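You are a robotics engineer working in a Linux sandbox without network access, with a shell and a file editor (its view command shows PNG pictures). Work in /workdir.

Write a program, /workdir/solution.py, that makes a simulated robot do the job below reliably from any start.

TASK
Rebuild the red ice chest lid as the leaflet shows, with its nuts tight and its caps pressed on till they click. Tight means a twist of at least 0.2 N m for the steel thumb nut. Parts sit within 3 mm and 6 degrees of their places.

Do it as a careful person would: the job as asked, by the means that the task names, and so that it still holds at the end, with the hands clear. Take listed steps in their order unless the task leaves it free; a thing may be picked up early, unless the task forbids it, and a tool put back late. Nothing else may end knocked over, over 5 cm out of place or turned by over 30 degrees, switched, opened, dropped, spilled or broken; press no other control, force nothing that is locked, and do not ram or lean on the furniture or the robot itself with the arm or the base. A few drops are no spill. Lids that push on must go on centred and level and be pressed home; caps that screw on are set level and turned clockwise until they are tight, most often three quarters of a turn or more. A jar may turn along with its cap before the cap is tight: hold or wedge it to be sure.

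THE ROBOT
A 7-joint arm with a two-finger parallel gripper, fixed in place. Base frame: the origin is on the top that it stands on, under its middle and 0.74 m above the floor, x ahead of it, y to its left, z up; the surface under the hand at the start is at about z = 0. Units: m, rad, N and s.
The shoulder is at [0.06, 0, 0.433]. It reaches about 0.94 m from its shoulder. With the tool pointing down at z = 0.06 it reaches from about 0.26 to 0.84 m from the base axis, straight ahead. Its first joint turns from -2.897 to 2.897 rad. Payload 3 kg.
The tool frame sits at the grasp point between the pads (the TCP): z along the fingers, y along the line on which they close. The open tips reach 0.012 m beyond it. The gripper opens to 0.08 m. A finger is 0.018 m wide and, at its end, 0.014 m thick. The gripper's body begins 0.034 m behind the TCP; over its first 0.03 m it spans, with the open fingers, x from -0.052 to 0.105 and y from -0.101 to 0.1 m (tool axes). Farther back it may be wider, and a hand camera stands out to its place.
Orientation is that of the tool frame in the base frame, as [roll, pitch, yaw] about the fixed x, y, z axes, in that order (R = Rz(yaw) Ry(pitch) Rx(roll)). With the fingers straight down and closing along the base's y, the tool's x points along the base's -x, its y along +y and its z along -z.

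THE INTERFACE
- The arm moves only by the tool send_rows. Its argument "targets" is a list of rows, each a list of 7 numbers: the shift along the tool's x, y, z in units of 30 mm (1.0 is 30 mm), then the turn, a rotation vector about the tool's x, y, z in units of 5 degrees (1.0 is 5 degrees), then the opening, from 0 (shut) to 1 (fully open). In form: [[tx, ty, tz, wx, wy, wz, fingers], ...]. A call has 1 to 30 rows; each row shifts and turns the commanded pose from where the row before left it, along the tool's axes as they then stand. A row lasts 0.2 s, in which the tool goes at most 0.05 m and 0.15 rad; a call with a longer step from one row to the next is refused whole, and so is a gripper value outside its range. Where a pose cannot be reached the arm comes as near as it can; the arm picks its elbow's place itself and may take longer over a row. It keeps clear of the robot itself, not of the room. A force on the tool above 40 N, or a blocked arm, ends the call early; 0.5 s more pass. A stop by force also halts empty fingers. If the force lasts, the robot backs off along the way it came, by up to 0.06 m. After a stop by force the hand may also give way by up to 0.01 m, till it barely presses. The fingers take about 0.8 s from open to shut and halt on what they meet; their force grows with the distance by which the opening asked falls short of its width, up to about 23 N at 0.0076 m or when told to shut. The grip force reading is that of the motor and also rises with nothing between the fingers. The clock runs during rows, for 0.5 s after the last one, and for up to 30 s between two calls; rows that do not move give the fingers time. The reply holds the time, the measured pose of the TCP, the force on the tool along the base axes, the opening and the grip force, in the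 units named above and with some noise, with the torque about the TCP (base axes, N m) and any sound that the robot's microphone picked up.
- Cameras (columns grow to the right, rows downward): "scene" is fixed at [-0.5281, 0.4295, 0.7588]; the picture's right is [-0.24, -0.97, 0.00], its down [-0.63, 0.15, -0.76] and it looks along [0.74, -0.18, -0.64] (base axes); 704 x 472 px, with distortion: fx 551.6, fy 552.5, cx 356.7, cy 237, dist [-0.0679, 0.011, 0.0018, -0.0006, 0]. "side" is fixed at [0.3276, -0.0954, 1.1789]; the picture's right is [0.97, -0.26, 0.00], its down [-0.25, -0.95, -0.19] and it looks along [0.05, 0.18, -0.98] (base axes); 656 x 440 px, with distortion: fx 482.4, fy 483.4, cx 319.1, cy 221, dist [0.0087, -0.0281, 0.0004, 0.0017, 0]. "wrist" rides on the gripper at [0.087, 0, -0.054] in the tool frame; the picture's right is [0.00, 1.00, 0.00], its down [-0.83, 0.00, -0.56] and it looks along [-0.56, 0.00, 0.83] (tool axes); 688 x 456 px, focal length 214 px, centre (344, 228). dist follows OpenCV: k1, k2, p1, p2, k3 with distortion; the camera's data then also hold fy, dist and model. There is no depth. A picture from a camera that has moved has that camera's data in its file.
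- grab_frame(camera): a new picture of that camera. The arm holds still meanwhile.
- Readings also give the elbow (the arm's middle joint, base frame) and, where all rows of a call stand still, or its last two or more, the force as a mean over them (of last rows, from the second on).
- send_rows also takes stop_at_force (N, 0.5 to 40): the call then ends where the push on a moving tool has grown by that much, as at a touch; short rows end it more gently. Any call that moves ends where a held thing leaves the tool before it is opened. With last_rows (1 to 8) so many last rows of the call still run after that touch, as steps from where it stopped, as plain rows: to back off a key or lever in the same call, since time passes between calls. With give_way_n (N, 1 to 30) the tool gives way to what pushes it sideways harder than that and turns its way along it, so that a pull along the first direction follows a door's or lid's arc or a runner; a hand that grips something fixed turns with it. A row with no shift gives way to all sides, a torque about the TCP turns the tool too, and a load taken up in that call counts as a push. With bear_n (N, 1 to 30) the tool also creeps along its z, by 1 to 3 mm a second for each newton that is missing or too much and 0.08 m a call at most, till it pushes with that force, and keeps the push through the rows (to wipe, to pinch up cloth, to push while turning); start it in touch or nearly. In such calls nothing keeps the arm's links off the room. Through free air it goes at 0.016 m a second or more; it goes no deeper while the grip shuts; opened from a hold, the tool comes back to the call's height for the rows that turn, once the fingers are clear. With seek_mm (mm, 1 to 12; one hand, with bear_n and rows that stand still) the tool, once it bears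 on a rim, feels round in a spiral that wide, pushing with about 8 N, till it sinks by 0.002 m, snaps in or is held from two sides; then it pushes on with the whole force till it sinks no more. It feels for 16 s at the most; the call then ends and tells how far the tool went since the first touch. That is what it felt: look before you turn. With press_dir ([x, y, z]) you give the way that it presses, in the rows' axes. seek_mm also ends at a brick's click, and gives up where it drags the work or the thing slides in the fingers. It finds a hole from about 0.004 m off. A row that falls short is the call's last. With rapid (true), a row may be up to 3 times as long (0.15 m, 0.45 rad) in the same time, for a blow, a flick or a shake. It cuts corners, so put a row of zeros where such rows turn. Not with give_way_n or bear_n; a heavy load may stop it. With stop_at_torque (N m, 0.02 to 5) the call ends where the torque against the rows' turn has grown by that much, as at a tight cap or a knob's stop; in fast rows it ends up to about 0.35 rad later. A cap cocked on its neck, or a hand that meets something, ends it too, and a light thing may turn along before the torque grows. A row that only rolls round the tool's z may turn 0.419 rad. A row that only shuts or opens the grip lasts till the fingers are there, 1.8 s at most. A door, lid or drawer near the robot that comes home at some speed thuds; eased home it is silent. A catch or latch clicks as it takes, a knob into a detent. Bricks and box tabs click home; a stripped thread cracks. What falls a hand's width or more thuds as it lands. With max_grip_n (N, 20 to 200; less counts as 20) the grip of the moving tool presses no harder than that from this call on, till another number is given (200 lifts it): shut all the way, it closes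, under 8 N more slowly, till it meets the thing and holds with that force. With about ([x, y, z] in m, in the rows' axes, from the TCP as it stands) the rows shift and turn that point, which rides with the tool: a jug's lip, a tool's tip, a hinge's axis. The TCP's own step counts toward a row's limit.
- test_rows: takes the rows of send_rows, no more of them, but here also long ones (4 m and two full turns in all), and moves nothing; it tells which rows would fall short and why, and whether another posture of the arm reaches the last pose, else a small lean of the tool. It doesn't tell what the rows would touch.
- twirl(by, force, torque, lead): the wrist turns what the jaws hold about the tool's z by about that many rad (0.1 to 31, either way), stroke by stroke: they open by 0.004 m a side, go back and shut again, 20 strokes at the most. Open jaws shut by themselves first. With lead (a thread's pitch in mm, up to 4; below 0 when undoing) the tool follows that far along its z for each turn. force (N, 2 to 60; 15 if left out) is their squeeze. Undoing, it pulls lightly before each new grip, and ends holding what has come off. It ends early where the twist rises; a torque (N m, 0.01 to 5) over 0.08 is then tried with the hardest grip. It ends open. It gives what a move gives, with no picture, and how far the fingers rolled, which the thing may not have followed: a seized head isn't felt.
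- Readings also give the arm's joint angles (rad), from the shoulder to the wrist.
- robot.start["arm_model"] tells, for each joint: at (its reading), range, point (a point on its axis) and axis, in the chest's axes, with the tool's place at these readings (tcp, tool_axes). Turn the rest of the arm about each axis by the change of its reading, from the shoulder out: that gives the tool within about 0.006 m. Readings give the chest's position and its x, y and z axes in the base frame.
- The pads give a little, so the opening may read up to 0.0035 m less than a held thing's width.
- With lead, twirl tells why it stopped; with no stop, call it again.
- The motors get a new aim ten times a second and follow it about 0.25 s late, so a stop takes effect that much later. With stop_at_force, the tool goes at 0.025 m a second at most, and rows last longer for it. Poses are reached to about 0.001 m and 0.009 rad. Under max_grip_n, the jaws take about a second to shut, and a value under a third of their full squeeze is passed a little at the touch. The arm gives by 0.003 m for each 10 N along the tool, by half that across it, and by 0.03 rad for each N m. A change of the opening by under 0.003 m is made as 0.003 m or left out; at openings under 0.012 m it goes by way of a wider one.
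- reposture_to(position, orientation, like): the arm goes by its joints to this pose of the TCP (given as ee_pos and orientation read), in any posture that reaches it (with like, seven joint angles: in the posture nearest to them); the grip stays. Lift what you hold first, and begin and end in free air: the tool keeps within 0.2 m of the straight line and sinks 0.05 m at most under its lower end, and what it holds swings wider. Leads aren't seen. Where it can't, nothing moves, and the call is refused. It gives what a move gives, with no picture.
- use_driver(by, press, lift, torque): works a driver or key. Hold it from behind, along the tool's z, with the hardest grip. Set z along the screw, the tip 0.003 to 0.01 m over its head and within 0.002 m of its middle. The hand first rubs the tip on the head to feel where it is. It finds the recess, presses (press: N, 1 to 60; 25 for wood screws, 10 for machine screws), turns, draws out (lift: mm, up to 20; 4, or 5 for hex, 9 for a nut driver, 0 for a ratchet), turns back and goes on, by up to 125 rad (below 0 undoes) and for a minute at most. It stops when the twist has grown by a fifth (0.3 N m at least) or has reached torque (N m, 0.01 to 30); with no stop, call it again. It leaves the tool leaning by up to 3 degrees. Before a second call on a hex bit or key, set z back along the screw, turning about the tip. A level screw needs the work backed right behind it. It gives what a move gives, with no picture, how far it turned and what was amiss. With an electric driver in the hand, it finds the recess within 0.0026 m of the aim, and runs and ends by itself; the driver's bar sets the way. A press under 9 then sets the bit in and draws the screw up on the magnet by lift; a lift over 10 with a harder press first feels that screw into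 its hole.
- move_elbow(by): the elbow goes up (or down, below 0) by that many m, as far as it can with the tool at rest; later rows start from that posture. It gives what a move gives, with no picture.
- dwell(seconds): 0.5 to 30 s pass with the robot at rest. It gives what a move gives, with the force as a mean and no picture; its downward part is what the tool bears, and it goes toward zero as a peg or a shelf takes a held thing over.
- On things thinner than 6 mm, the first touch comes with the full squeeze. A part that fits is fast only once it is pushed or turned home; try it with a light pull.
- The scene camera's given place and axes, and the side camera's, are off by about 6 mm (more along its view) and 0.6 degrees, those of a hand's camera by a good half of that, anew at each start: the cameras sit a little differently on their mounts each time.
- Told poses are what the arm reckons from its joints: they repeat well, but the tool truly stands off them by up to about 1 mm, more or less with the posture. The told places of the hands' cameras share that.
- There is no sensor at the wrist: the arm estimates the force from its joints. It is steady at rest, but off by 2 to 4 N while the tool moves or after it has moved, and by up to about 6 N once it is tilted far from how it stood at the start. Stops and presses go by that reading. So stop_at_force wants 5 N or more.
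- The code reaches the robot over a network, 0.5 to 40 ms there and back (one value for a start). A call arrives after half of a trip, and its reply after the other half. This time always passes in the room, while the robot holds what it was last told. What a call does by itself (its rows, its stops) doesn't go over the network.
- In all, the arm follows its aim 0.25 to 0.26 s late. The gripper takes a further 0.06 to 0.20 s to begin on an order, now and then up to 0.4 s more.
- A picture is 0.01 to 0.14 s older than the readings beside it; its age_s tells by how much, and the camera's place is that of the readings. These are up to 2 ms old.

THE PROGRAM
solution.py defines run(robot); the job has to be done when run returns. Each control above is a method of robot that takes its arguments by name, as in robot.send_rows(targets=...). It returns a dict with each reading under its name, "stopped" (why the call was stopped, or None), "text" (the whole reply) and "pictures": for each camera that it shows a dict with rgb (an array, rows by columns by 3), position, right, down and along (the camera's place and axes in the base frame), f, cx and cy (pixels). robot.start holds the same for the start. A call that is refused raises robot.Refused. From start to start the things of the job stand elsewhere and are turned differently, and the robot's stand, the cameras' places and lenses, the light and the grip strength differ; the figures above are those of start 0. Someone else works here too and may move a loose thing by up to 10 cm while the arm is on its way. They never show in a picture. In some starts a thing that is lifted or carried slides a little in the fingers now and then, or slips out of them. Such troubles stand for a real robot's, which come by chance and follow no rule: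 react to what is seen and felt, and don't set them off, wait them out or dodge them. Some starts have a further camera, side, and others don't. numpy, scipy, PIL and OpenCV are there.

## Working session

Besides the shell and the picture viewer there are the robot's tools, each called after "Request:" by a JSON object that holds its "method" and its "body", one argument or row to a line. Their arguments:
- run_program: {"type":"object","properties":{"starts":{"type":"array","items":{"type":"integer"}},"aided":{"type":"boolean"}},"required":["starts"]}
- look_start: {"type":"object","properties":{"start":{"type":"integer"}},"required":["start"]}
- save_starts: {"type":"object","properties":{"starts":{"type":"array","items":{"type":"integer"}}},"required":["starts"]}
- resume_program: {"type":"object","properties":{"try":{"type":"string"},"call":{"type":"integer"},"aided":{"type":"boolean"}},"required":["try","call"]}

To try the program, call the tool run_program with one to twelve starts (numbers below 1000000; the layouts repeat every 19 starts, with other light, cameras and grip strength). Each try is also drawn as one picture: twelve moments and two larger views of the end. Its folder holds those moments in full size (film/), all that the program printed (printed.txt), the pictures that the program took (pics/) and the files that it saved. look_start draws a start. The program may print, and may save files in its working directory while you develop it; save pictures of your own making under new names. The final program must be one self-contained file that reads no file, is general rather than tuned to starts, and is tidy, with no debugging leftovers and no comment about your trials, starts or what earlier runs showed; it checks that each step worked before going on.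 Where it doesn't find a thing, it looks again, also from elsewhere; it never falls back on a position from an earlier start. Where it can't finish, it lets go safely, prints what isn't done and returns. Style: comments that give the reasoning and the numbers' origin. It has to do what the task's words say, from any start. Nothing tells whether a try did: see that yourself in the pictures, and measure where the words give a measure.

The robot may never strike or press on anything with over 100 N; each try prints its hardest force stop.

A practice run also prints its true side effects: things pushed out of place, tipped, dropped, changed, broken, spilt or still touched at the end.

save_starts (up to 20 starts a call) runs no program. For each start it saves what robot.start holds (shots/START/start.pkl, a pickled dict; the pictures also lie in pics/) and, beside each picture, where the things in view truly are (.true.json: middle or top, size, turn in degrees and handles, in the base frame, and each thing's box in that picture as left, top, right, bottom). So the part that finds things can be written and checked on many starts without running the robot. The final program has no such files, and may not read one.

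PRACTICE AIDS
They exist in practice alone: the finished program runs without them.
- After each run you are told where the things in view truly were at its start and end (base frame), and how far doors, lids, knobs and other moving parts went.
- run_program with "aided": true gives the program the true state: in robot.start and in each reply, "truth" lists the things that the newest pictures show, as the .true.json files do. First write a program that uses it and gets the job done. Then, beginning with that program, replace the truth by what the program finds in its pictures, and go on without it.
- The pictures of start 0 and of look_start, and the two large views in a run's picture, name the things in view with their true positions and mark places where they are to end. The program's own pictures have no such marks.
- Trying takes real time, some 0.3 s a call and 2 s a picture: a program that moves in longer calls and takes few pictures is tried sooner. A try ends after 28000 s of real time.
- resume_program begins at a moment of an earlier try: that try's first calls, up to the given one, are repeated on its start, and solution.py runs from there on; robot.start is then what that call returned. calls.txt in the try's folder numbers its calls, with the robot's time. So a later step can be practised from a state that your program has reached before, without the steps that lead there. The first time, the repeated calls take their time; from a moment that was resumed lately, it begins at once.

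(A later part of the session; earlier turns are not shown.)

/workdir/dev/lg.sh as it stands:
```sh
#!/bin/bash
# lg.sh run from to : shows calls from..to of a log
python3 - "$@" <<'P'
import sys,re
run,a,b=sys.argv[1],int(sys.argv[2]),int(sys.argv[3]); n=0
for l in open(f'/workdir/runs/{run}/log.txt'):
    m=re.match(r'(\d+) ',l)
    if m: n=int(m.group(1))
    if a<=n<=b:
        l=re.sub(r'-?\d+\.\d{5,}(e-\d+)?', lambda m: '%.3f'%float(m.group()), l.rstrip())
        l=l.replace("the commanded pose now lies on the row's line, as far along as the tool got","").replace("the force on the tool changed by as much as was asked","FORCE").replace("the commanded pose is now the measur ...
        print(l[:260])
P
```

View /tmp/lay.png

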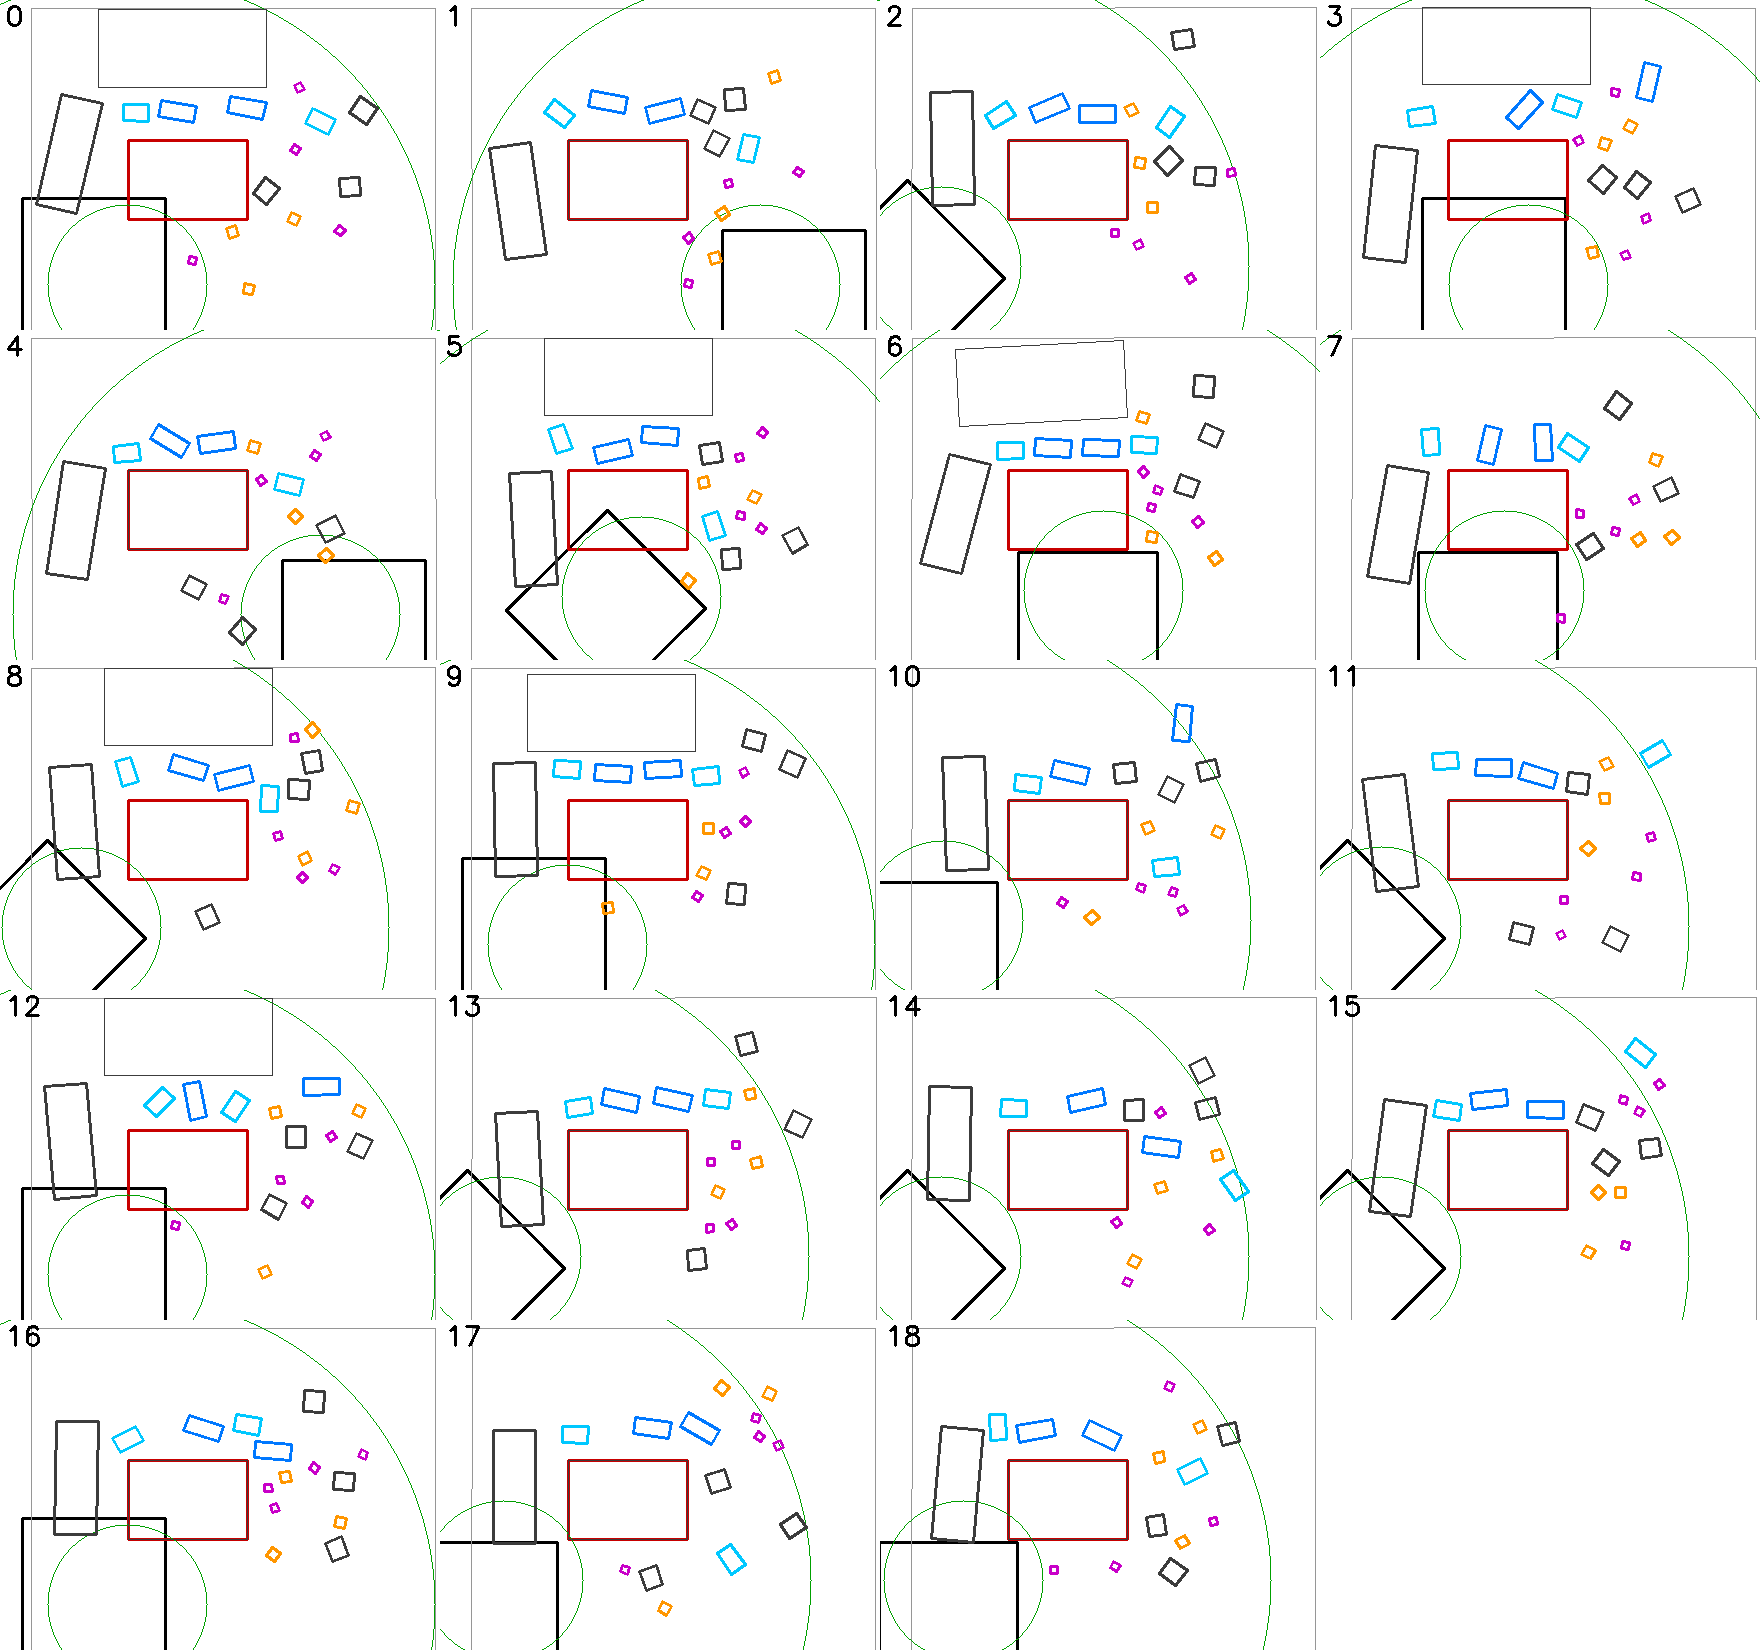

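```bash
cd /workdir; grep -n "=====" runs/017_start46/log.txt; wc -l runs/017_start46/log.txt; bash dev/lg.sh 017_start46 60 100 | cut -c1-230
```

```text
37:# ===== long foam 21
172:# ===== short foam 52
206:# ===== short foam 56
260:# ===== long foam 65
294:# ===== hinge 67
322:# ===== hinge 69
351:# ===== latch 71
383:# ===== nut 73
470:# ===== nut 75
560:# ===== nut 76
670:# ===== liner 78
707:# ===== cap 82
846:# ===== cap 104
880:# ===== cap 107
913:# ===== cap 109
946 runs/017_start46/log.txt
60 grab_frame pic 19
61 t112 repo [0.741,-0.065,0.215] -> [0.7417,-0.0653,0.2148] F [0.3,-0.2,-1.3] T [-0.14,-0.26,0.09] op 0.0798 0.0 q [0.19,0.62,-0.33,1.98,-0.45,0.11,-2.22]
62 grab_frame pic 20
63 t116 repo [0.243,-0.338,0.215] -> [0.2425,-0.3381,0.2144] F [-0.7,-1.2,2.4] T [-0.04,-0.06,-0.06] op 0.0798 0.1 q [-0.77,0.18,-0.22,2.45,-0.22,1.0,-0.3]
64 grab_frame pic 21
65 t118 repo [0.565,-0.032,0.239] -> [0.5649,-0.0309,0.2393] F [2.9,0.5,0.9] T [-0.21,0.15,0.07] op 0.0798 0.1 q [-0.08,0.2,0.01,2.38,-0.0,0.56,-0.06]
66 grab_frame pic 22
67 t121 repo [0.571,-0.531,0.239] -> [0.5713,-0.5299,0.2395] F [0.6,-2.8,0.8] T [0.15,0.06,0.2] op 0.0798 0.1 q [-0.78,0.8,-0.02,1.36,0.02,0.98,0.23]
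68 grab_frame pic 23
69 t124 repo [0.63,-0.001,0.261] -> [0.63,-0.0017,0.2608] F [1.5,-0.6,-1.1] T [-0.1,0.26,-0.06] op 0.0798 0.1 q [0.06,0.42,-0.05,1.92,-0.05,1.07,0.04]
70 t126 repo [0.318,0.257,0.265] -> [0.3173,0.2561,0.2649] F [0.3,0.7,0.0] T [-0.09,-0.04,-0.02] op 0.0798 0.1 q [0.83,0.03,-0.0,2.47,-0.12,1.16,-0.14]
71 t128 repo [0.374,0.313,0.215] -> [0.3748,0.3127,0.2147] F [0.1,-1.3,0.5] T [-0.04,-0.08,0.05] op 0.0798 0.1 q [0.88,0.33,-0.05,2.2,-0.1,1.13,-0.15]
72 grab_frame pic 24
73 t131 repo [0.643,-0.094,0.289] -> [0.6435,-0.0939,0.2892] F [0.9,-0.7,-0.9] T [-0.03,0.06,0.02] op 0.0798 0.0 q [-0.16,0.3,-0.0,2.05,0.0,0.78,-0.68]
74 t134 repo [0.821,-0.123,0.239] -> [0.8204,-0.1221,0.2388] F [1.3,-1.3,-0.5] T [-0.08,0.23,0.11] op 0.0798 0.1 q [-0.16,0.94,0.0,1.11,0.0,1.09,-0.68]
75 grab_frame pic 25
76 t136 repo [0.505,-0.349,0.245] -> [0.5043,-0.3483,0.2447] F [0.7,-0.9,-1.7] T [-0.12,0.19,-0.02] op 0.0798 0.0 q [-0.48,0.42,-0.13,1.97,-0.18,0.99,-0.47]
77 t138 repo [0.158,-0.253,0.215] -> [0.1578,-0.253,0.214] F [0.2,-2.1,1.3] T [0.24,-0.04,-0.17] op 0.0798 0.0 q [-0.75,-0.1,-0.33,2.82,-0.38,0.9,-0.24]
78 grab_frame pic 26
# survey 9 [('liner',[0.236,0.199],0.68),('short foam',[0.415,0.193],0.89),('long foam',[0.594,-0.007],0.88),('short foam',[0.619,-0.106],0.85),('long foam',[0.407,-0.287],0.79),('hinge',[0.755,-0.111],0.81),('hinge',[0.308,-0.21]
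79 t149 rows [0.0,0.0,0.0,0.0,0.0,0.0,55.0,1] -> [0.158,-0.2529,0.2139] F [-0.03,-2.37,1.08] T [0.25,-0.04,-0.18] op 0.0547 0.0
80 t151 repo [0.407,-0.287,0.104] -> [0.4071,-0.2861,0.1034] F [2.0,-1.3,-0.6] T [-0.1,0.14,-0.06] op 0.0547 0.0 q [-0.66,0.48,-0.02,2.5,0.05,0.17,0.85]
81 grab_frame pic 27
# inspect long foam {('long foam',0): (0.62,55),('short foam',0): (0.63,48)} [0.44 5.09 0.  ]
82 t152 rows [0.0,0.0,0.0,0.0,0.0,0.0,55.0,1] -> [0.407,-0.2862,0.1036] F [1.97,-1.36,-0.66] T [-0.12,0.15,-0.07] op 0.0547 0.1
83 t154 repo [0.594,-0.007,0.104] -> [0.5933,-0.0055,0.1038] F [1.0,0.3,-0.4] T [-0.35,-0.07,0.02] op 0.0547 0.1 q [-0.01,0.59,0.0,2.22,0.0,0.33,0.51]
84 grab_frame pic 28
# inspect long foam {('long foam',0): (0.66,58),('short foam',0): (0.7,53)} [-3.77  2.28  0.  ]
85 t156 repo [0.415,0.193,0.104] -> [0.4144,0.1937,0.1036] F [1.2,0.0,-0.7] T [-0.05,0.0,-0.04] op 0.0547 0.0 q [0.5,0.42,0.0,2.64,0.04,0.07,-0.59]
86 grab_frame pic 29
# inspect short foam {('long foam',0): (0.52,46),('short foam',0): (0.54,41)} [-0.29 -0.23  0.  ]
87 t158 repo [0.619,-0.106,0.104] -> [0.6193,-0.105,0.1039] F [1.6,-1.5,-1.8] T [0.09,0.37,0.07] op 0.0547 0.0 q [-0.19,0.65,0.0,2.09,-0.01,0.4,-0.96]
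88 grab_frame pic 30
# inspect short foam {('long foam',0): (0.43,38),('short foam',0): (0.58,44)} [ 1.13 -0.68  0.  ]
##  no long foam is known; trying again
89 t159 rows [0.0,0.0,0.0,0.0,0.0,0.0,80.0,1] -> [0.6192,-0.1053,0.1037] F [1.39,-1.49,-1.93] T [0.09,0.35,0.09] op 0.0798 0.1
90 t162 repo [0.629,-0.281,0.215] -> [0.6286,-0.2811,0.2148] F [-0.5,-0.5,-0.6] T [-0.12,0.29,-0.12] op 0.0798 0.0 q [-0.04,0.64,-0.34,1.81,-0.4,0.87,-1.1]
91 grab_frame pic 31
92 t164 repo [0.328,0.086,0.215] -> [0.3277,0.0867,0.2142] F [1.2,-1.0,-0.2] T [0.0,0.26,-0.13] op 0.0798 0.1 q [0.31,-0.08,-0.15,2.82,0.41,0.87,0.35]
93 grab_frame pic 32
94 t169 repo [0.741,-0.065,0.215] -> [0.7411,-0.0654,0.2145] F [0.5,-0.7,1.9] T [0.13,-0.02,0.23] op 0.0798 0.2 q [0.21,0.62,-0.34,1.99,-0.42,0.1,-2.24]
95 grab_frame pic 33
96 t172 repo [0.243,-0.338,0.215] -> [0.2423,-0.3377,0.2146] F [1.9,-3.0,0.1] T [0.27,0.35,-0.12] op 0.0798 0.1 q [-0.76,0.18,-0.22,2.45,-0.22,1.0,-0.3]
97 grab_frame pic 34
98 t175 repo [0.565,-0.032,0.239] -> [0.5647,-0.0324,0.239] F [3.2,-2.4,0.6] T [0.17,0.41,0.0] op 0.0798 0.1 q [-0.09,0.2,0.02,2.38,-0.0,0.56,-0.06]
99 grab_frame pic 35
100 t179 repo [0.571,-0.531,0.239] -> [0.5712,-0.5295,0.2391] F [0.8,-2.0,-1.2] T [0.09,0.25,0.12] op 0.0798 0.0 q [-0.79,0.8,-0.02,1.37,0.02,0.97,0.23]
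```

```bash
cd /workdir; bash dev/lg.sh 017_start46 232 262 | grep -v inhand | cut -c1-250; echo ...; bash dev/lg.sh 017_start46 296 380 | grep -v inhand | cut -c1-200
```

```text
232 t357 rows [0.0,0.0,0.0,0.0,0.0,0.0,0.0,1] -> [0.7553,-0.112,0.0131] F [0.92,0.2,0.09] T [-0.05,0.02,0.13] op 0.0492 22.1
233 grab_frame pic 67
234 t359 rows [0.0,0.0,-54.0,0.0,0.0,0.0,0.0,4] -> [0.7549,-0.1123,0.0674] F [-0.2,-0.1,-0.3] T [0.02,0.14,-0.16] op 0.0492 21.9
235 t361 repo [0.519,-0.041,0.089] -> [0.5185,-0.0416,0.0895] F [0.8,-1.1,-1.3] T [-0.02,0.29,0.12] op 0.049 21.9 q [-0.61,0.6,0.38,2.39,-0.85,0.27,-3.4]
236 grab_frame pic 68
# shell 0.97 87 [-0.18  0.35  0.32  2.49] [0.32 0.19 0.18 2.29]
237 t362 rows [0.5,-0.4,29.0,0.0,0.0,-0.1,0.0,2] -> [0.5187,-0.0407,0.0597] F [1.2,-1.8,-0.7] T [0.1,0.14,0.29] op 0.0492 22.0
238 t364 rows [-0.0,-0.0,22.5,0.0,0.0,0.0,0.0,8] 6 -> [0.5191,-0.0407,0.0398] F [1.3,-0.6,0.6] T [0.02,0.11,0.33] op 0.0492 22.0 <<stopped in row 8: FORCE; >>
# down [ 0.04 -0.28  0.7 ] [0.09 0.17 0.08]
239 t366 rows [0.0,0.0,0.0,0.0,0.0,0.0,56.0,1] -> [0.5191,-0.0407,0.0398] F [1.14,-0.51,0.88] T [-0.02,0.08,0.32] op 0.0561 0.0
240 t367 rows [-0.0,-0.0,-20.0,0.0,0.0,0.0,56.0,1] -> [0.519,-0.0412,0.0591] F [1.6,-1.9,-0.2] T [0.0,0.08,-0.06] op 0.0561 0.1
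241 t368 rows [0.0,0.0,-55.0,0.0,0.0,0.0,56.0,3] -> [0.5191,-0.0404,0.1143] F [0.8,-0.8,-2.2] T [-0.03,-0.05,-0.23] op 0.0561 0.1
242 grab_frame pic 69
# shell 0.98 85 [ 0.25 -0.41  0.06 -1.13] [0.26 0.21 0.18 2.67]
# verify hinge 0.66 137 [ 1.25 -0.04] -0.216
# TRUTH hinge leaf [0.02 7.72 6.  ] -45.0 0 [0.026,0.038]
# ===== latch 71
243 t370 rows [0.0,0.0,0.0,0.0,0.0,0.0,66.0,1] -> [0.5193,-0.0406,0.1142] F [0.75,-0.71,-1.94] T [-0.03,-0.04,-0.25] op 0.0662 0.0
244 t374 repo [0.695,-0.135,0.088] -> [0.6952,-0.1353,0.088] F [0.7,0.0,-0.4] T [-0.25,0.19,-0.2] op 0.0662 0.0 q [-0.21,0.85,0.0,1.74,-0.0,0.55,-0.99]
245 grab_frame pic 70
# inspect latch {('hinge',0): (0.27,54),('hinge',3.142): (0.43,89),('latch',0): (0.71,139),('latch',3.142): (0.41,78)} [ 0.83 -0.68  0.  ]
246 t375 rows [-0.1,-1.0,50.0,0.0,-0.0,2.3,66.0,3] -> [0.696,-0.136,0.0383] F [2.1,-0.8,-0.5] T [-0.14,0.25,0.13] op 0.0662 0.1
247 t377 rows [0.0,-0.0,25.0,0.0,0.0,0.0,66.0,2] 6 -> [0.6956,-0.1357,0.0131] F [2.6,-0.7,0.4] T [-0.08,0.46,0.17] op 0.0662 0.1
248 t378 rows [0.0,0.0,0.0,0.0,0.0,0.0,0.0,1] -> [0.6957,-0.1357,0.0133] F [2.52,-0.74,0.42] T [-0.06,0.43,0.17] op 0.0513 21.9
249 grab_frame pic 71
250 t379 rows [0.0,0.0,-54.0,0.0,0.0,0.0,0.0,4] -> [0.6954,-0.1357,0.0674] F [0.6,-0.5,-1.8] T [-0.01,0.27,-0.05] op 0.0513 22.0
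251 t382 repo [0.541,-0.127,0.106] -> [0.5411,-0.1274,0.1066] F [2.1,-0.4,-0.3] T [-0.04,0.28,-0.08] op 0.0513 21.8 q [-0.26,0.53,-0.0,2.35,-0.02,0.27,-1.0]
252 t384 repo [0.348,-0.091,0.139] -> [0.3486,-0.0912,0.139] F [1.7,-3.0,-2.4] T [0.43,0.27,-0.02] op 0.0513 22.0 q [-0.32,0.17,-0.0,2.98,-0.07,0.0,-1.05]
253 t385 repo [0.348,-0.091,0.089] -> [0.3484,-0.0914,0.089] F [0.8,-1.4,-2.9] T [-0.03,0.16,0.07] op 0.0513 21.2 q [-0.29,0.41,-0.03,2.91,-0.07,-0.18,-1.04]
254 grab_frame pic 72
# shell 0.94 104 [ 0.82 -0.2   0.   -1.67] [0.18 0.14 0.13 1.47]
255 t386 rows [0.1,-0.7,29.0,-0.0,0.0,0.1,0.0,2] -> [0.349,-0.092,0.0607] F [0.9,-1.9,-1.0] T [-0.05,0.09,-0.04] op 0.0513 22.7
256 t388 rows [-0.1,0.0,22.5,0.0,0.0,0.0,0.0,8] 6 -> [0.3485,-0.0916,0.0398] F [0.6,0.0,-1.5] T [-0.09,0.01,0.1] op 0.0513 21.5 <<stopped in row 8: FORCE; >>
# down [-0.34  0.03  0.5 ] [-0.21 -0.06 -0.29]
257 t389 rows [0.0,0.0,0.0,0.0,0.0,0.0,58.0,1] -> [0.3485,-0.0916,0.0398] F [0.42,-0.17,-0.84] T [-0.07,0.01,0.09] op 0.0584 0.1
258 t390 rows [-0.0,-0.0,-20.0,0.0,0.0,0.0,58.0,1] -> [0.3488,-0.0919,0.0595] F [1.8,0.6,-1.2] T [-0.38,0.26,-0.22] op 0.0584 0.1
259 t391 rows [0.1,-0.0,-55.0,0.0,0.0,0.0,58.0,3] -> [0.3481,-0.0914,0.115] F [0.2,0.5,0.1] T [-0.39,0.28,-0.32] op 0.0584 0.1
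260 grab_frame pic 73
# shell 1.0 103 [ 0.11 -0.3  -0.09 -0.51] [0.18 0.17 0.15 1.6 ]
# verify latch 0.76 148 [ 0.91 -0.3 ] 0.129
# TRUTH latch catch [  0.34 -11.12   8.  ] -45.0 0 [0.026,0.041]
# ===== nut 73
261 t393 rows [0.0,0.0,0.0,0.0,0.0,0.0,38.0,1] -> [0.3484,-0.0915,0.1148] F [0.02,0.59,-0.16] T [-0.39,0.22,-0.3] op 0.0384 0.2
262 t396 repo [0.578,-0.274,0.096] -> [0.5783,-0.2747,0.0961] F [3.4,-1.0,-0.3] T [-0.15,0.47,-0.01] op 0.0384 0.0 q [-0.49,0.7,0.0,2.02,-0.01,0.42,-1.0]
...
296 t429 rows [0.0,0.0,0.0,0.0,0.0,0.0,0.0,1] -> [0.3986,0.0788,0.0589] F [-0.73,-0.79,0.56] T [0.04,0.15,-0.17] op 0.0242 22.1
297 t435 rows [0.0,0.0,0.0,0.0,0.0,290.0,0.0,13] 0.3 -> [0.3991,0.0792,0.0589] F [1.2,-1.6,-0.5] T [-0.05,0.07,-0.02] op 0.0237 22.1
298 t437 rows [0.0,0.0,0.0,0.0,0.0,0.0,32.0,1] -> [0.399,0.0793,0.0596] F [1.97,-1.75,-0.45] T [-0.03,0.08,-0.03] op 0.0317 0.0
299 t440 rows [0.0,-0.0,0.8,0.0,0.0,-290.0,32.0,14] -> [0.3993,0.0793,0.0583] F [1.1,-0.8,-0.3] T [-0.01,0.07,0.0] op 0.0317 0.0
300 t442 rows [0.0,0.0,0.0,0.0,0.0,0.0,0.0,1] -> [0.3991,0.0796,0.0584] F [1.04,0.0,0.3] T [0.04,0.16,0.06] op 0.0242 21.9
301 t445 rows [0.0,0.0,0.0,0.0,0.0,290.0,0.0,13] 0.3 -> [0.3984,0.0792,0.0578] F [2.6,-2.4,0.4] T [0.14,0.19,-0.21] op 0.0242 22.1
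302 t446 rows [0.0,0.0,0.0,0.0,0.0,0.0,32.0,1] -> [0.399,0.0791,0.0585] F [1.61,0.05,-1.58] T [0.05,0.14,-0.29] op 0.032 0.1
303 t449 rows [0.0,-0.0,0.8,0.0,0.0,-290.0,32.0,14] -> [0.3989,0.0791,0.0575] F [2.6,-2.5,0.5] T [0.18,0.24,-0.29] op 0.032 0.1
304 t450 rows [0.0,0.0,0.0,0.0,0.0,0.0,0.0,1] -> [0.3989,0.0792,0.0576] F [2.22,-2.32,1.01] T [0.22,0.2,-0.2] op 0.0242 22.3
305 t452 rows [0.0,0.0,0.0,0.0,0.0,290.0,0.0,13] 0.3 -> [0.3988,0.0791,0.0573] F [4.0,-1.4,-0.6] T [-0.08,0.28,-0.07] op 0.0242 22.1 <<stopped in row 5: the torque grew by the amount asked; >>
306 t453 rows [0.0,0.0,0.0,0.0,0.0,0.0,32.0,1] -> [0.3988,0.0791,0.0573] F [3.67,-1.64,-0.58] T [-0.07,0.3,-0.1] op 0.0322 0.1
307 t455 rows [-0.0,0.0,0.4,0.0,0.0,-96.6,32.0,6] -> [0.3988,0.0796,0.0568] F [1.7,-1.8,-0.6] T [0.23,-0.01,0.06] op 0.0322 0.1
308 t456 rows [0.0,0.0,0.0,0.0,0.0,0.0,0.0,1] -> [0.3989,0.0794,0.057] F [1.42,-1.69,0.04] T [0.18,-0.03,0.04] op 0.0242 21.6
309 t459 rows [0.0,0.0,0.0,0.0,0.0,290.0,0.0,13] 0.3 -> [0.3987,0.0794,0.0563] F [0.1,-0.3,-2.1] T [-0.18,0.16,-0.14] op 0.0242 22.1
310 t460 rows [0.0,0.0,0.0,0.0,0.0,0.0,32.0,1] -> [0.3988,0.0793,0.0561] F [0.73,-0.58,-2.45] T [-0.09,0.05,-0.13] op 0.0322 0.1
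311 t464 rows [-0.0,0.0,0.8,0.0,0.0,-290.0,32.0,14] -> [0.3988,0.079,0.0561] F [2.2,-2.1,0.1] T [0.11,0.31,0.05] op 0.0322 0.0
312 t465 rows [0.0,0.0,0.0,0.0,0.0,0.0,0.0,1] -> [0.3989,0.0791,0.0561] F [1.64,-1.23,0.28] T [0.01,0.3,0.01] op 0.0242 21.9
313 t468 rows [0.0,0.0,0.0,0.0,0.0,290.0,0.0,13] 0.3 -> [0.3982,0.079,0.0555] F [2.1,0.3,-0.3] T [0.08,0.12,-0.06] op 0.0242 21.9
314 t469 rows [0.0,0.0,0.0,0.0,0.0,0.0,32.0,1] -> [0.3985,0.0791,0.056] F [2.08,-1.19,-1.12] T [0.17,0.03,-0.09] op 0.0322 0.2
315 t472 rows [-0.0,-0.0,0.4,0.0,0.0,-290.0,32.0,14] -> [0.3992,0.0796,0.0553] F [0.6,-0.5,-0.1] T [0.07,-0.01,-0.19] op 0.0322 0.1
316 t474 rows [0.0,0.0,0.0,0.0,0.0,0.0,0.0,1] -> [0.399,0.0795,0.0553] F [0.99,-0.57,0.39] T [0.03,0.02,-0.15] op 0.0237 22.5
317 t476 rows [0.0,0.0,0.0,0.0,0.0,290.0,0.0,13] 0.3 -> [0.3993,0.079,0.0552] F [0.8,-0.6,1.4] T [-0.08,0.35,0.17] op 0.0237 22.1 <<stopped in row 5: the torque grew by the amount asked; >>
318 t477 rows [0.0,0.0,0.0,0.0,0.0,0.0,32.0,1] -> [0.3993,0.079,0.0552] F [1.99,-0.74,-0.27] T [0.05,0.21,0.16] op 0.0317 0.0
319 t478 rows [0.0,0.0,0.0,0.0,0.0,59.0,32.0,3] -> [0.3994,0.0789,0.055] F [0.5,-1.5,0.7] T [-0.14,0.05,-0.03] op 0.0317 0.0
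320 t484 twirl 0.4 25 0.21 1.0 -> [0.399,0.079,0.0548] F [2.32,-1.97,-1.7] T [-0.11,0.31,-0.11] op 0.0377 0.2 <<fingers rolled: 0.401 | strokes: 1>>
# turns 5.340
321 t484 rows [0.0,0.0,0.0,0.0,0.0,0.0,32.0,1] -> [0.399,0.079,0.0547] F [2.31,-2.05,-1.71] T [-0.15,0.34,-0.09] op 0.0317 0.1
322 t487 rows [0.0,-0.0,-0.9,0.0,0.0,-167.9,32.0,9] -> [0.3995,0.0792,0.0557] F [1.2,0.0,0.5] T [-0.12,0.13,-0.08] op 0.0317 0.1
323 t488 rows [0.0,0.0,0.0,0.0,0.0,0.0,0.0,1] -> [0.3991,0.0793,0.0557] F [0.81,0.14,0.54] T [-0.11,0.2,-0.08] op 0.0242 22.2
324 t493 rows [0.0,0.0,0.0,0.0,0.0,290.0,0.0,13] 0.3 -> [0.3992,0.0787,0.056] F [1.2,-2.3,-0.8] T [-0.06,0.2,0.27] op 0.0239 22.1 <<stopped in row 13: the torque grew by the amount asked; >>
325 t494 rows [0.0,0.0,0.0,0.0,0.0,0.0,32.0,1] -> [0.3992,0.0788,0.056] F [0.72,-0.94,-0.79] T [-0.07,0.2,0.22] op 0.0317 0.1
326 t497 rows [0.0,-0.0,0.3,0.0,0.0,-285.6,32.0,14] -> [0.3993,0.0795,0.0553] F [-0.4,-1.5,0.0] T [0.06,-0.12,-0.07] op 0.0317 0.2
327 t498 rows [0.0,0.0,0.0,0.0,0.0,0.0,0.0,1] -> [0.3994,0.0793,0.0556] F [-0.06,-0.56,0.26] T [-0.07,-0.12,0.02] op 0.0242 21.7
328 t502 rows [0.0,0.0,0.0,0.0,0.0,290.0,0.0,13] 0.3 -> [0.3995,0.0796,0.0556] F [1.9,-0.9,0.6] T [0.07,0.2,0.09] op 0.0239 21.9 <<stopped in row 13: the torque grew by the amount asked; >>
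329 t504 rows [0.0,0.0,0.0,0.0,0.0,0.0,32.0,1] -> [0.3995,0.0796,0.0556] F [2.32,-0.98,0.35] T [0.1,0.2,-0.01] op 0.032 0.1
330 t506 rows [0.0,0.0,0.0,0.0,0.0,-118.5,32.0,6] -> [0.3995,0.0802,0.0558] F [1.7,-2.4,0.7] T [0.11,0.01,0.0] op 0.032 0.0
331 t518 twirl 0.4 25 0.21 1.0 -> [0.3996,0.0798,0.0556] F [0.2,-1.89,0.25] T [0.22,-0.01,0.18] op 0.0377 0.0 <<fingers rolled: 0.157 | strokes: 2 | stopped: the twist at the wrist rose to the torque 
# turns 6.866
332 t519 rows [-0.1,-0.1,-55.0,0.0,0.0,0.0,37.7,3] -> [0.3994,0.08,0.1105] F [0.9,-0.7,-0.1] T [-0.01,0.25,-0.15] op 0.0377 0.0
333 grab_frame pic 77
# shell 1.0 46 [ -0.6   -0.53  -0.   -15.86] [0.32 0.41 0.48 2.75]
# verify nut 0.7 64 [0.07 0.23] 0.000
# TRUTH steel thumb nut [ 0.   -0.11  9.  ] 15.0 0 [0.034,0.052]
# ===== nut 75
334 t520 rows [0.0,0.0,0.0,0.0,0.0,0.0,38.0,1] -> [0.3996,0.0799,0.1105] F [1.01,-0.76,-0.02] T [-0.01,0.27,-0.16] op 0.0377 0.1
335 t522 repo [0.641,-0.073,0.089] -> [0.6413,-0.0726,0.0893] F [-0.4,-1.4,0.1] T [-0.01,0.1,0.02] op 0.0377 0.1 q [-0.11,0.72,-0.01,2.02,-0.2,0.4,-0.44]
336 t524 repo [0.752,-0.267,0.096] -> [0.7526,-0.2673,0.0959] F [2.1,-0.1,-1.0] T [-0.11,0.34,-0.11] op 0.0377 0.0 q [-0.35,1.09,-0.02,1.23,0.02,0.82,-0.38]
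337 grab_frame pic 78
# inspect nut {('nut',0): (0.64,60),('cap',0): (0.27,14)} [ 0.09 -1.02  0.  ]
338 t525 rows [-0.1,-1.0,50.0,0.0,-0.0,0.0,38.0,3] -> [0.7532,-0.2683,0.0464] F [3.0,-0.3,-1.1] T [-0.14,0.18,-0.19] op 0.0377 0.0
339 t527 rows [0.0,-0.0,25.0,0.0,0.0,0.0,38.0,2] 6 -> [0.7528,-0.2678,0.0209] F [1.6,-1.8,-2.3] T [0.22,0.13,-0.05] op 0.0377 0.0
340 t528 rows [0.0,0.0,0.0,0.0,0.0,0.0,0.0,1] -> [0.7529,-0.2678,0.0211] F [1.75,-1.81,-2.12] T [0.21,0.12,-0.04] op 0.0244 21.5
341 grab_frame pic 79
342 t529 rows [0.0,0.0,-54.0,0.0,0.0,0.0,0.0,4] -> [0.7518,-0.268,0.0744] F [1.0,-2.0,-0.1] T [0.13,0.15,-0.11] op 0.0244 22.2
343 t531 repo [0.671,-0.146,0.084] -> [0.6708,-0.1463,0.0844] F [1.8,-2.4,-0.7] T [0.43,0.18,0.06] op 0.0244 21.8 q [-0.24,0.81,0.0,1.83,-0.01,0.5,-0.34]
344 t533 repo [0.518,-0.043,0.105] -> [0.5184,-0.0432,0.1054] F [1.2,-1.5,-0.8] T [0.12,0.19,-0.15] op 0.0244 21.9 q [-0.1,0.48,0.0,2.47,-0.02,0.2,-0.32]
345 grab_frame pic 80
# shell 1.0 49 [ 0.18  0.42  0.05 -1.57] [0.4  0.37 0.47 2.65]
346 t534 rows [-0.5,-0.1,37.0,-0.0,0.0,0.1,0.0,3] -> [0.5192,-0.0435,0.0684] F [0.0,-0.7,0.1] T [-0.1,-0.12,0.25] op 0.0244 22.1
347 t536 rows [-0.0,0.0,14.5,0.0,0.0,0.0,0.0,5] 6 -> [0.5185,-0.0428,0.0615] F [1.2,-0.1,1.5] T [-0.05,0.06,0.27] op 0.0242 22.0 <<stopped in row 4: FORCE; >>
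# down [-0.35  0.57  6.4 ] [-0.02  0.34  0.16]
348 t537 rows [0.0,0.0,0.0,0.0,0.0,0.0,32.0,1] -> [0.5192,-0.0436,0.0615] F [0.79,0.1,1.03] T [-0.07,0.1,0.17] op 0.0322 0.1
349 test_rows [0.0,0.0,0.0,0.0,0.0,-305.0,32.0,14] would fall short: row 12,13,14 (row 12: joint 7 at its end (1 is at the shoulder); short by 0.0 m and 0.297 rad; another posture of the arm reaches t
350 test_rows [0.0,0.0,0.0,0.0,0.0,-155.0,32.0,7] every row is in reach
351 test_rows [0.0,0.0,0.0,0.0,0.0,-225.0,32.0,10] every row is in reach
352 test_rows [0.0,0.0,0.0,0.0,0.0,-265.0,32.0,12] would fall short: row 12 (row 12: joint 7 at its end (1 is at the shoulder); short by 0.0 m and 0.367 rad; another posture of the arm reaches the las
353 test_rows [0.0,0.0,0.0,0.0,0.0,-245.0,32.0,11] every row is in reach
354 test_rows [0.0,0.0,0.0,0.0,0.0,-255.0,32.0,12] would fall short: row 12 (row 12: joint 7 at its end (1 is at the shoulder); short by 0.0 m and 0.192 rad; another posture of the arm reaches the las
355 test_rows [0.0,0.0,0.0,0.0,0.0,305.0,32.0,14] would fall short: row 9,10,11,12,13,14 (row 9: joint 7 at its end (1 is at the shoulder); short by 0.0 m and 0.07 rad; another posture of the arm reac
356 test_rows [0.0,0.0,0.0,0.0,0.0,155.0,32.0,7] every row is in reach
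357 test_rows [0.0,0.0,0.0,0.0,0.0,225.0,32.0,10] would fall short: row 9,10 (row 9: joint 7 at its end (1 is at the shoulder); short by 0.0 m and 0.175 rad; another posture of the arm reaches the las
358 test_rows [0.0,0.0,0.0,0.0,0.0,185.0,32.0,9] every row is in reach
359 test_rows [0.0,0.0,0.0,0.0,0.0,205.0,32.0,9] would fall short: row 9 (row 9: joint 7 at its end (1 is at the shoulder); short by 0.0 m and 0.227 rad; another posture of the arm reaches the last po
360 test_rows [0.0,0.0,0.0,0.0,0.0,195.0,32.0,9] every row is in reach
# room -170.0 120.000
361 t537 rows [0.0,0.0,0.0,0.0,0.0,0.0,32.0,1] -> [0.5192,-0.0435,0.0616] F [1.01,-0.17,0.53] T [-0.1,0.11,0.18] op 0.0322 0.1
362 t540 rows [0.0,0.0,0.7,0.0,0.0,-170.0,32.0,9] -> [0.5192,-0.0427,0.0613] F [1.9,-1.4,-1.4] T [0.17,0.25,0.12] op 0.0322 0.0
363 t541 rows [0.0,0.0,0.0,0.0,0.0,0.0,0.0,1] -> [0.5185,-0.0428,0.0611] F [1.23,-0.61,-0.32] T [0.31,0.31,-0.01] op 0.0242 22.4
364 t544 rows [0.0,0.0,0.0,0.0,0.0,290.0,0.0,13] 0.3 -> [0.5175,-0.0442,0.06] F [-2.8,-0.3,0.3] T [0.02,0.33,-0.05] op 0.0237 21.7
365 t546 rows [0.0,0.0,0.0,0.0,0.0,0.0,32.0,1] -> [0.5175,-0.0442,0.0599] F [2.77,0.11,0.36] T [0.05,0.33,-0.04] op 0.0317 0.0
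366 t549 rows [0.0,0.0,0.8,0.0,0.0,-290.0,32.0,14] -> [0.5192,-0.0436,0.0604] F [0.9,-0.2,-1.3] T [-0.23,0.12,-0.05] op 0.0317 0.1
367 t550 rows [0.0,0.0,0.0,0.0,0.0,0.0,0.0,1] -> [0.5189,-0.0428,0.0602] F [0.62,1.53,-0.86] T [-0.21,0.06,0.01] op 0.0239 21.7
368 t553 rows [0.0,0.0,0.0,0.0,0.0,290.0,0.0,13] 0.3 -> [0.5177,-0.0422,0.0593] F [-1.8,2.9,-0.7] T [-0.07,0.26,0.06] op 0.0239 22.1
369 t555 rows [0.0,0.0,0.0,0.0,0.0,0.0,32.0,1] -> [0.5177,-0.0423,0.0593] F [2.6,-0.29,-0.78] T [-0.17,0.3,0.0] op 0.032 0.0
370 t558 rows [-0.0,-0.0,0.8,0.0,0.0,-290.0,32.0,14] -> [0.5187,-0.0438,0.0594] F [3.5,-0.8,-0.2] T [-0.07,0.5,-0.02] op 0.032 0.0
371 t559 rows [0.0,0.0,0.0,0.0,0.0,0.0,0.0,1] -> [0.5185,-0.0429,0.0593] F [3.78,0.38,-0.46] T [-0.04,0.47,0.01] op 0.0242 21.7
372 t562 rows [0.0,0.0,0.0,0.0,0.0,290.0,0.0,13] 0.3 -> [0.518,-0.0423,0.0583] F [-3.9,3.4,0.0] T [-0.08,-0.11,0.22] op 0.0244 22.0
373 t564 rows [0.0,0.0,0.0,0.0,0.0,0.0,32.0,1] -> [0.5181,-0.0424,0.0583] F [0.98,-1.09,-0.28] T [-0.08,-0.03,0.27] op 0.0322 0.1
374 t568 rows [-0.0,-0.0,0.8,0.0,0.0,-290.0,32.0,14] -> [0.519,-0.0431,0.0584] F [1.3,-1.1,-1.8] T [0.04,0.2,-0.06] op 0.0322 0.1
375 t569 rows [0.0,0.0,0.0,0.0,0.0,0.0,0.0,1] -> [0.5189,-0.0427,0.0584] F [0.89,0.05,-1.66] T [0.09,0.21,-0.05] op 0.0239 22.1
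376 t572 rows [0.0,0.0,0.0,0.0,0.0,290.0,0.0,13] 0.3 -> [0.5179,-0.0419,0.0573] F [-0.6,4.9,-0.9] T [-0.35,0.07,-0.17] op 0.0237 22.1
377 t574 rows [0.0,0.0,0.0,0.0,0.0,0.0,32.0,1] -> [0.5179,-0.0419,0.0573] F [1.76,-0.27,-1.61] T [-0.34,0.18,-0.11] op 0.0317 0.0
378 t578 rows [-0.0,-0.0,0.8,0.0,0.0,-290.0,32.0,14] -> [0.5185,-0.0433,0.0578] F [2.9,-0.2,-0.1] T [0.08,0.39,-0.26] op 0.0317 0.1
379 t578 rows [0.0,0.0,0.0,0.0,0.0,0.0,0.0,1] -> [0.5184,-0.0428,0.0575] F [2.57,1.0,0.08] T [0.16,0.35,-0.25] op 0.0242 22.3
380 t580 rows [0.0,0.0,0.0,0.0,0.0,290.0,0.0,13] 0.3 -> [0.5182,-0.0432,0.0573] F [1.6,0.0,-1.4] T [-0.12,0.04,-0.08] op 0.0242 22.3 <<stopped in row 3: the torque grew by the amount asked; >>
```

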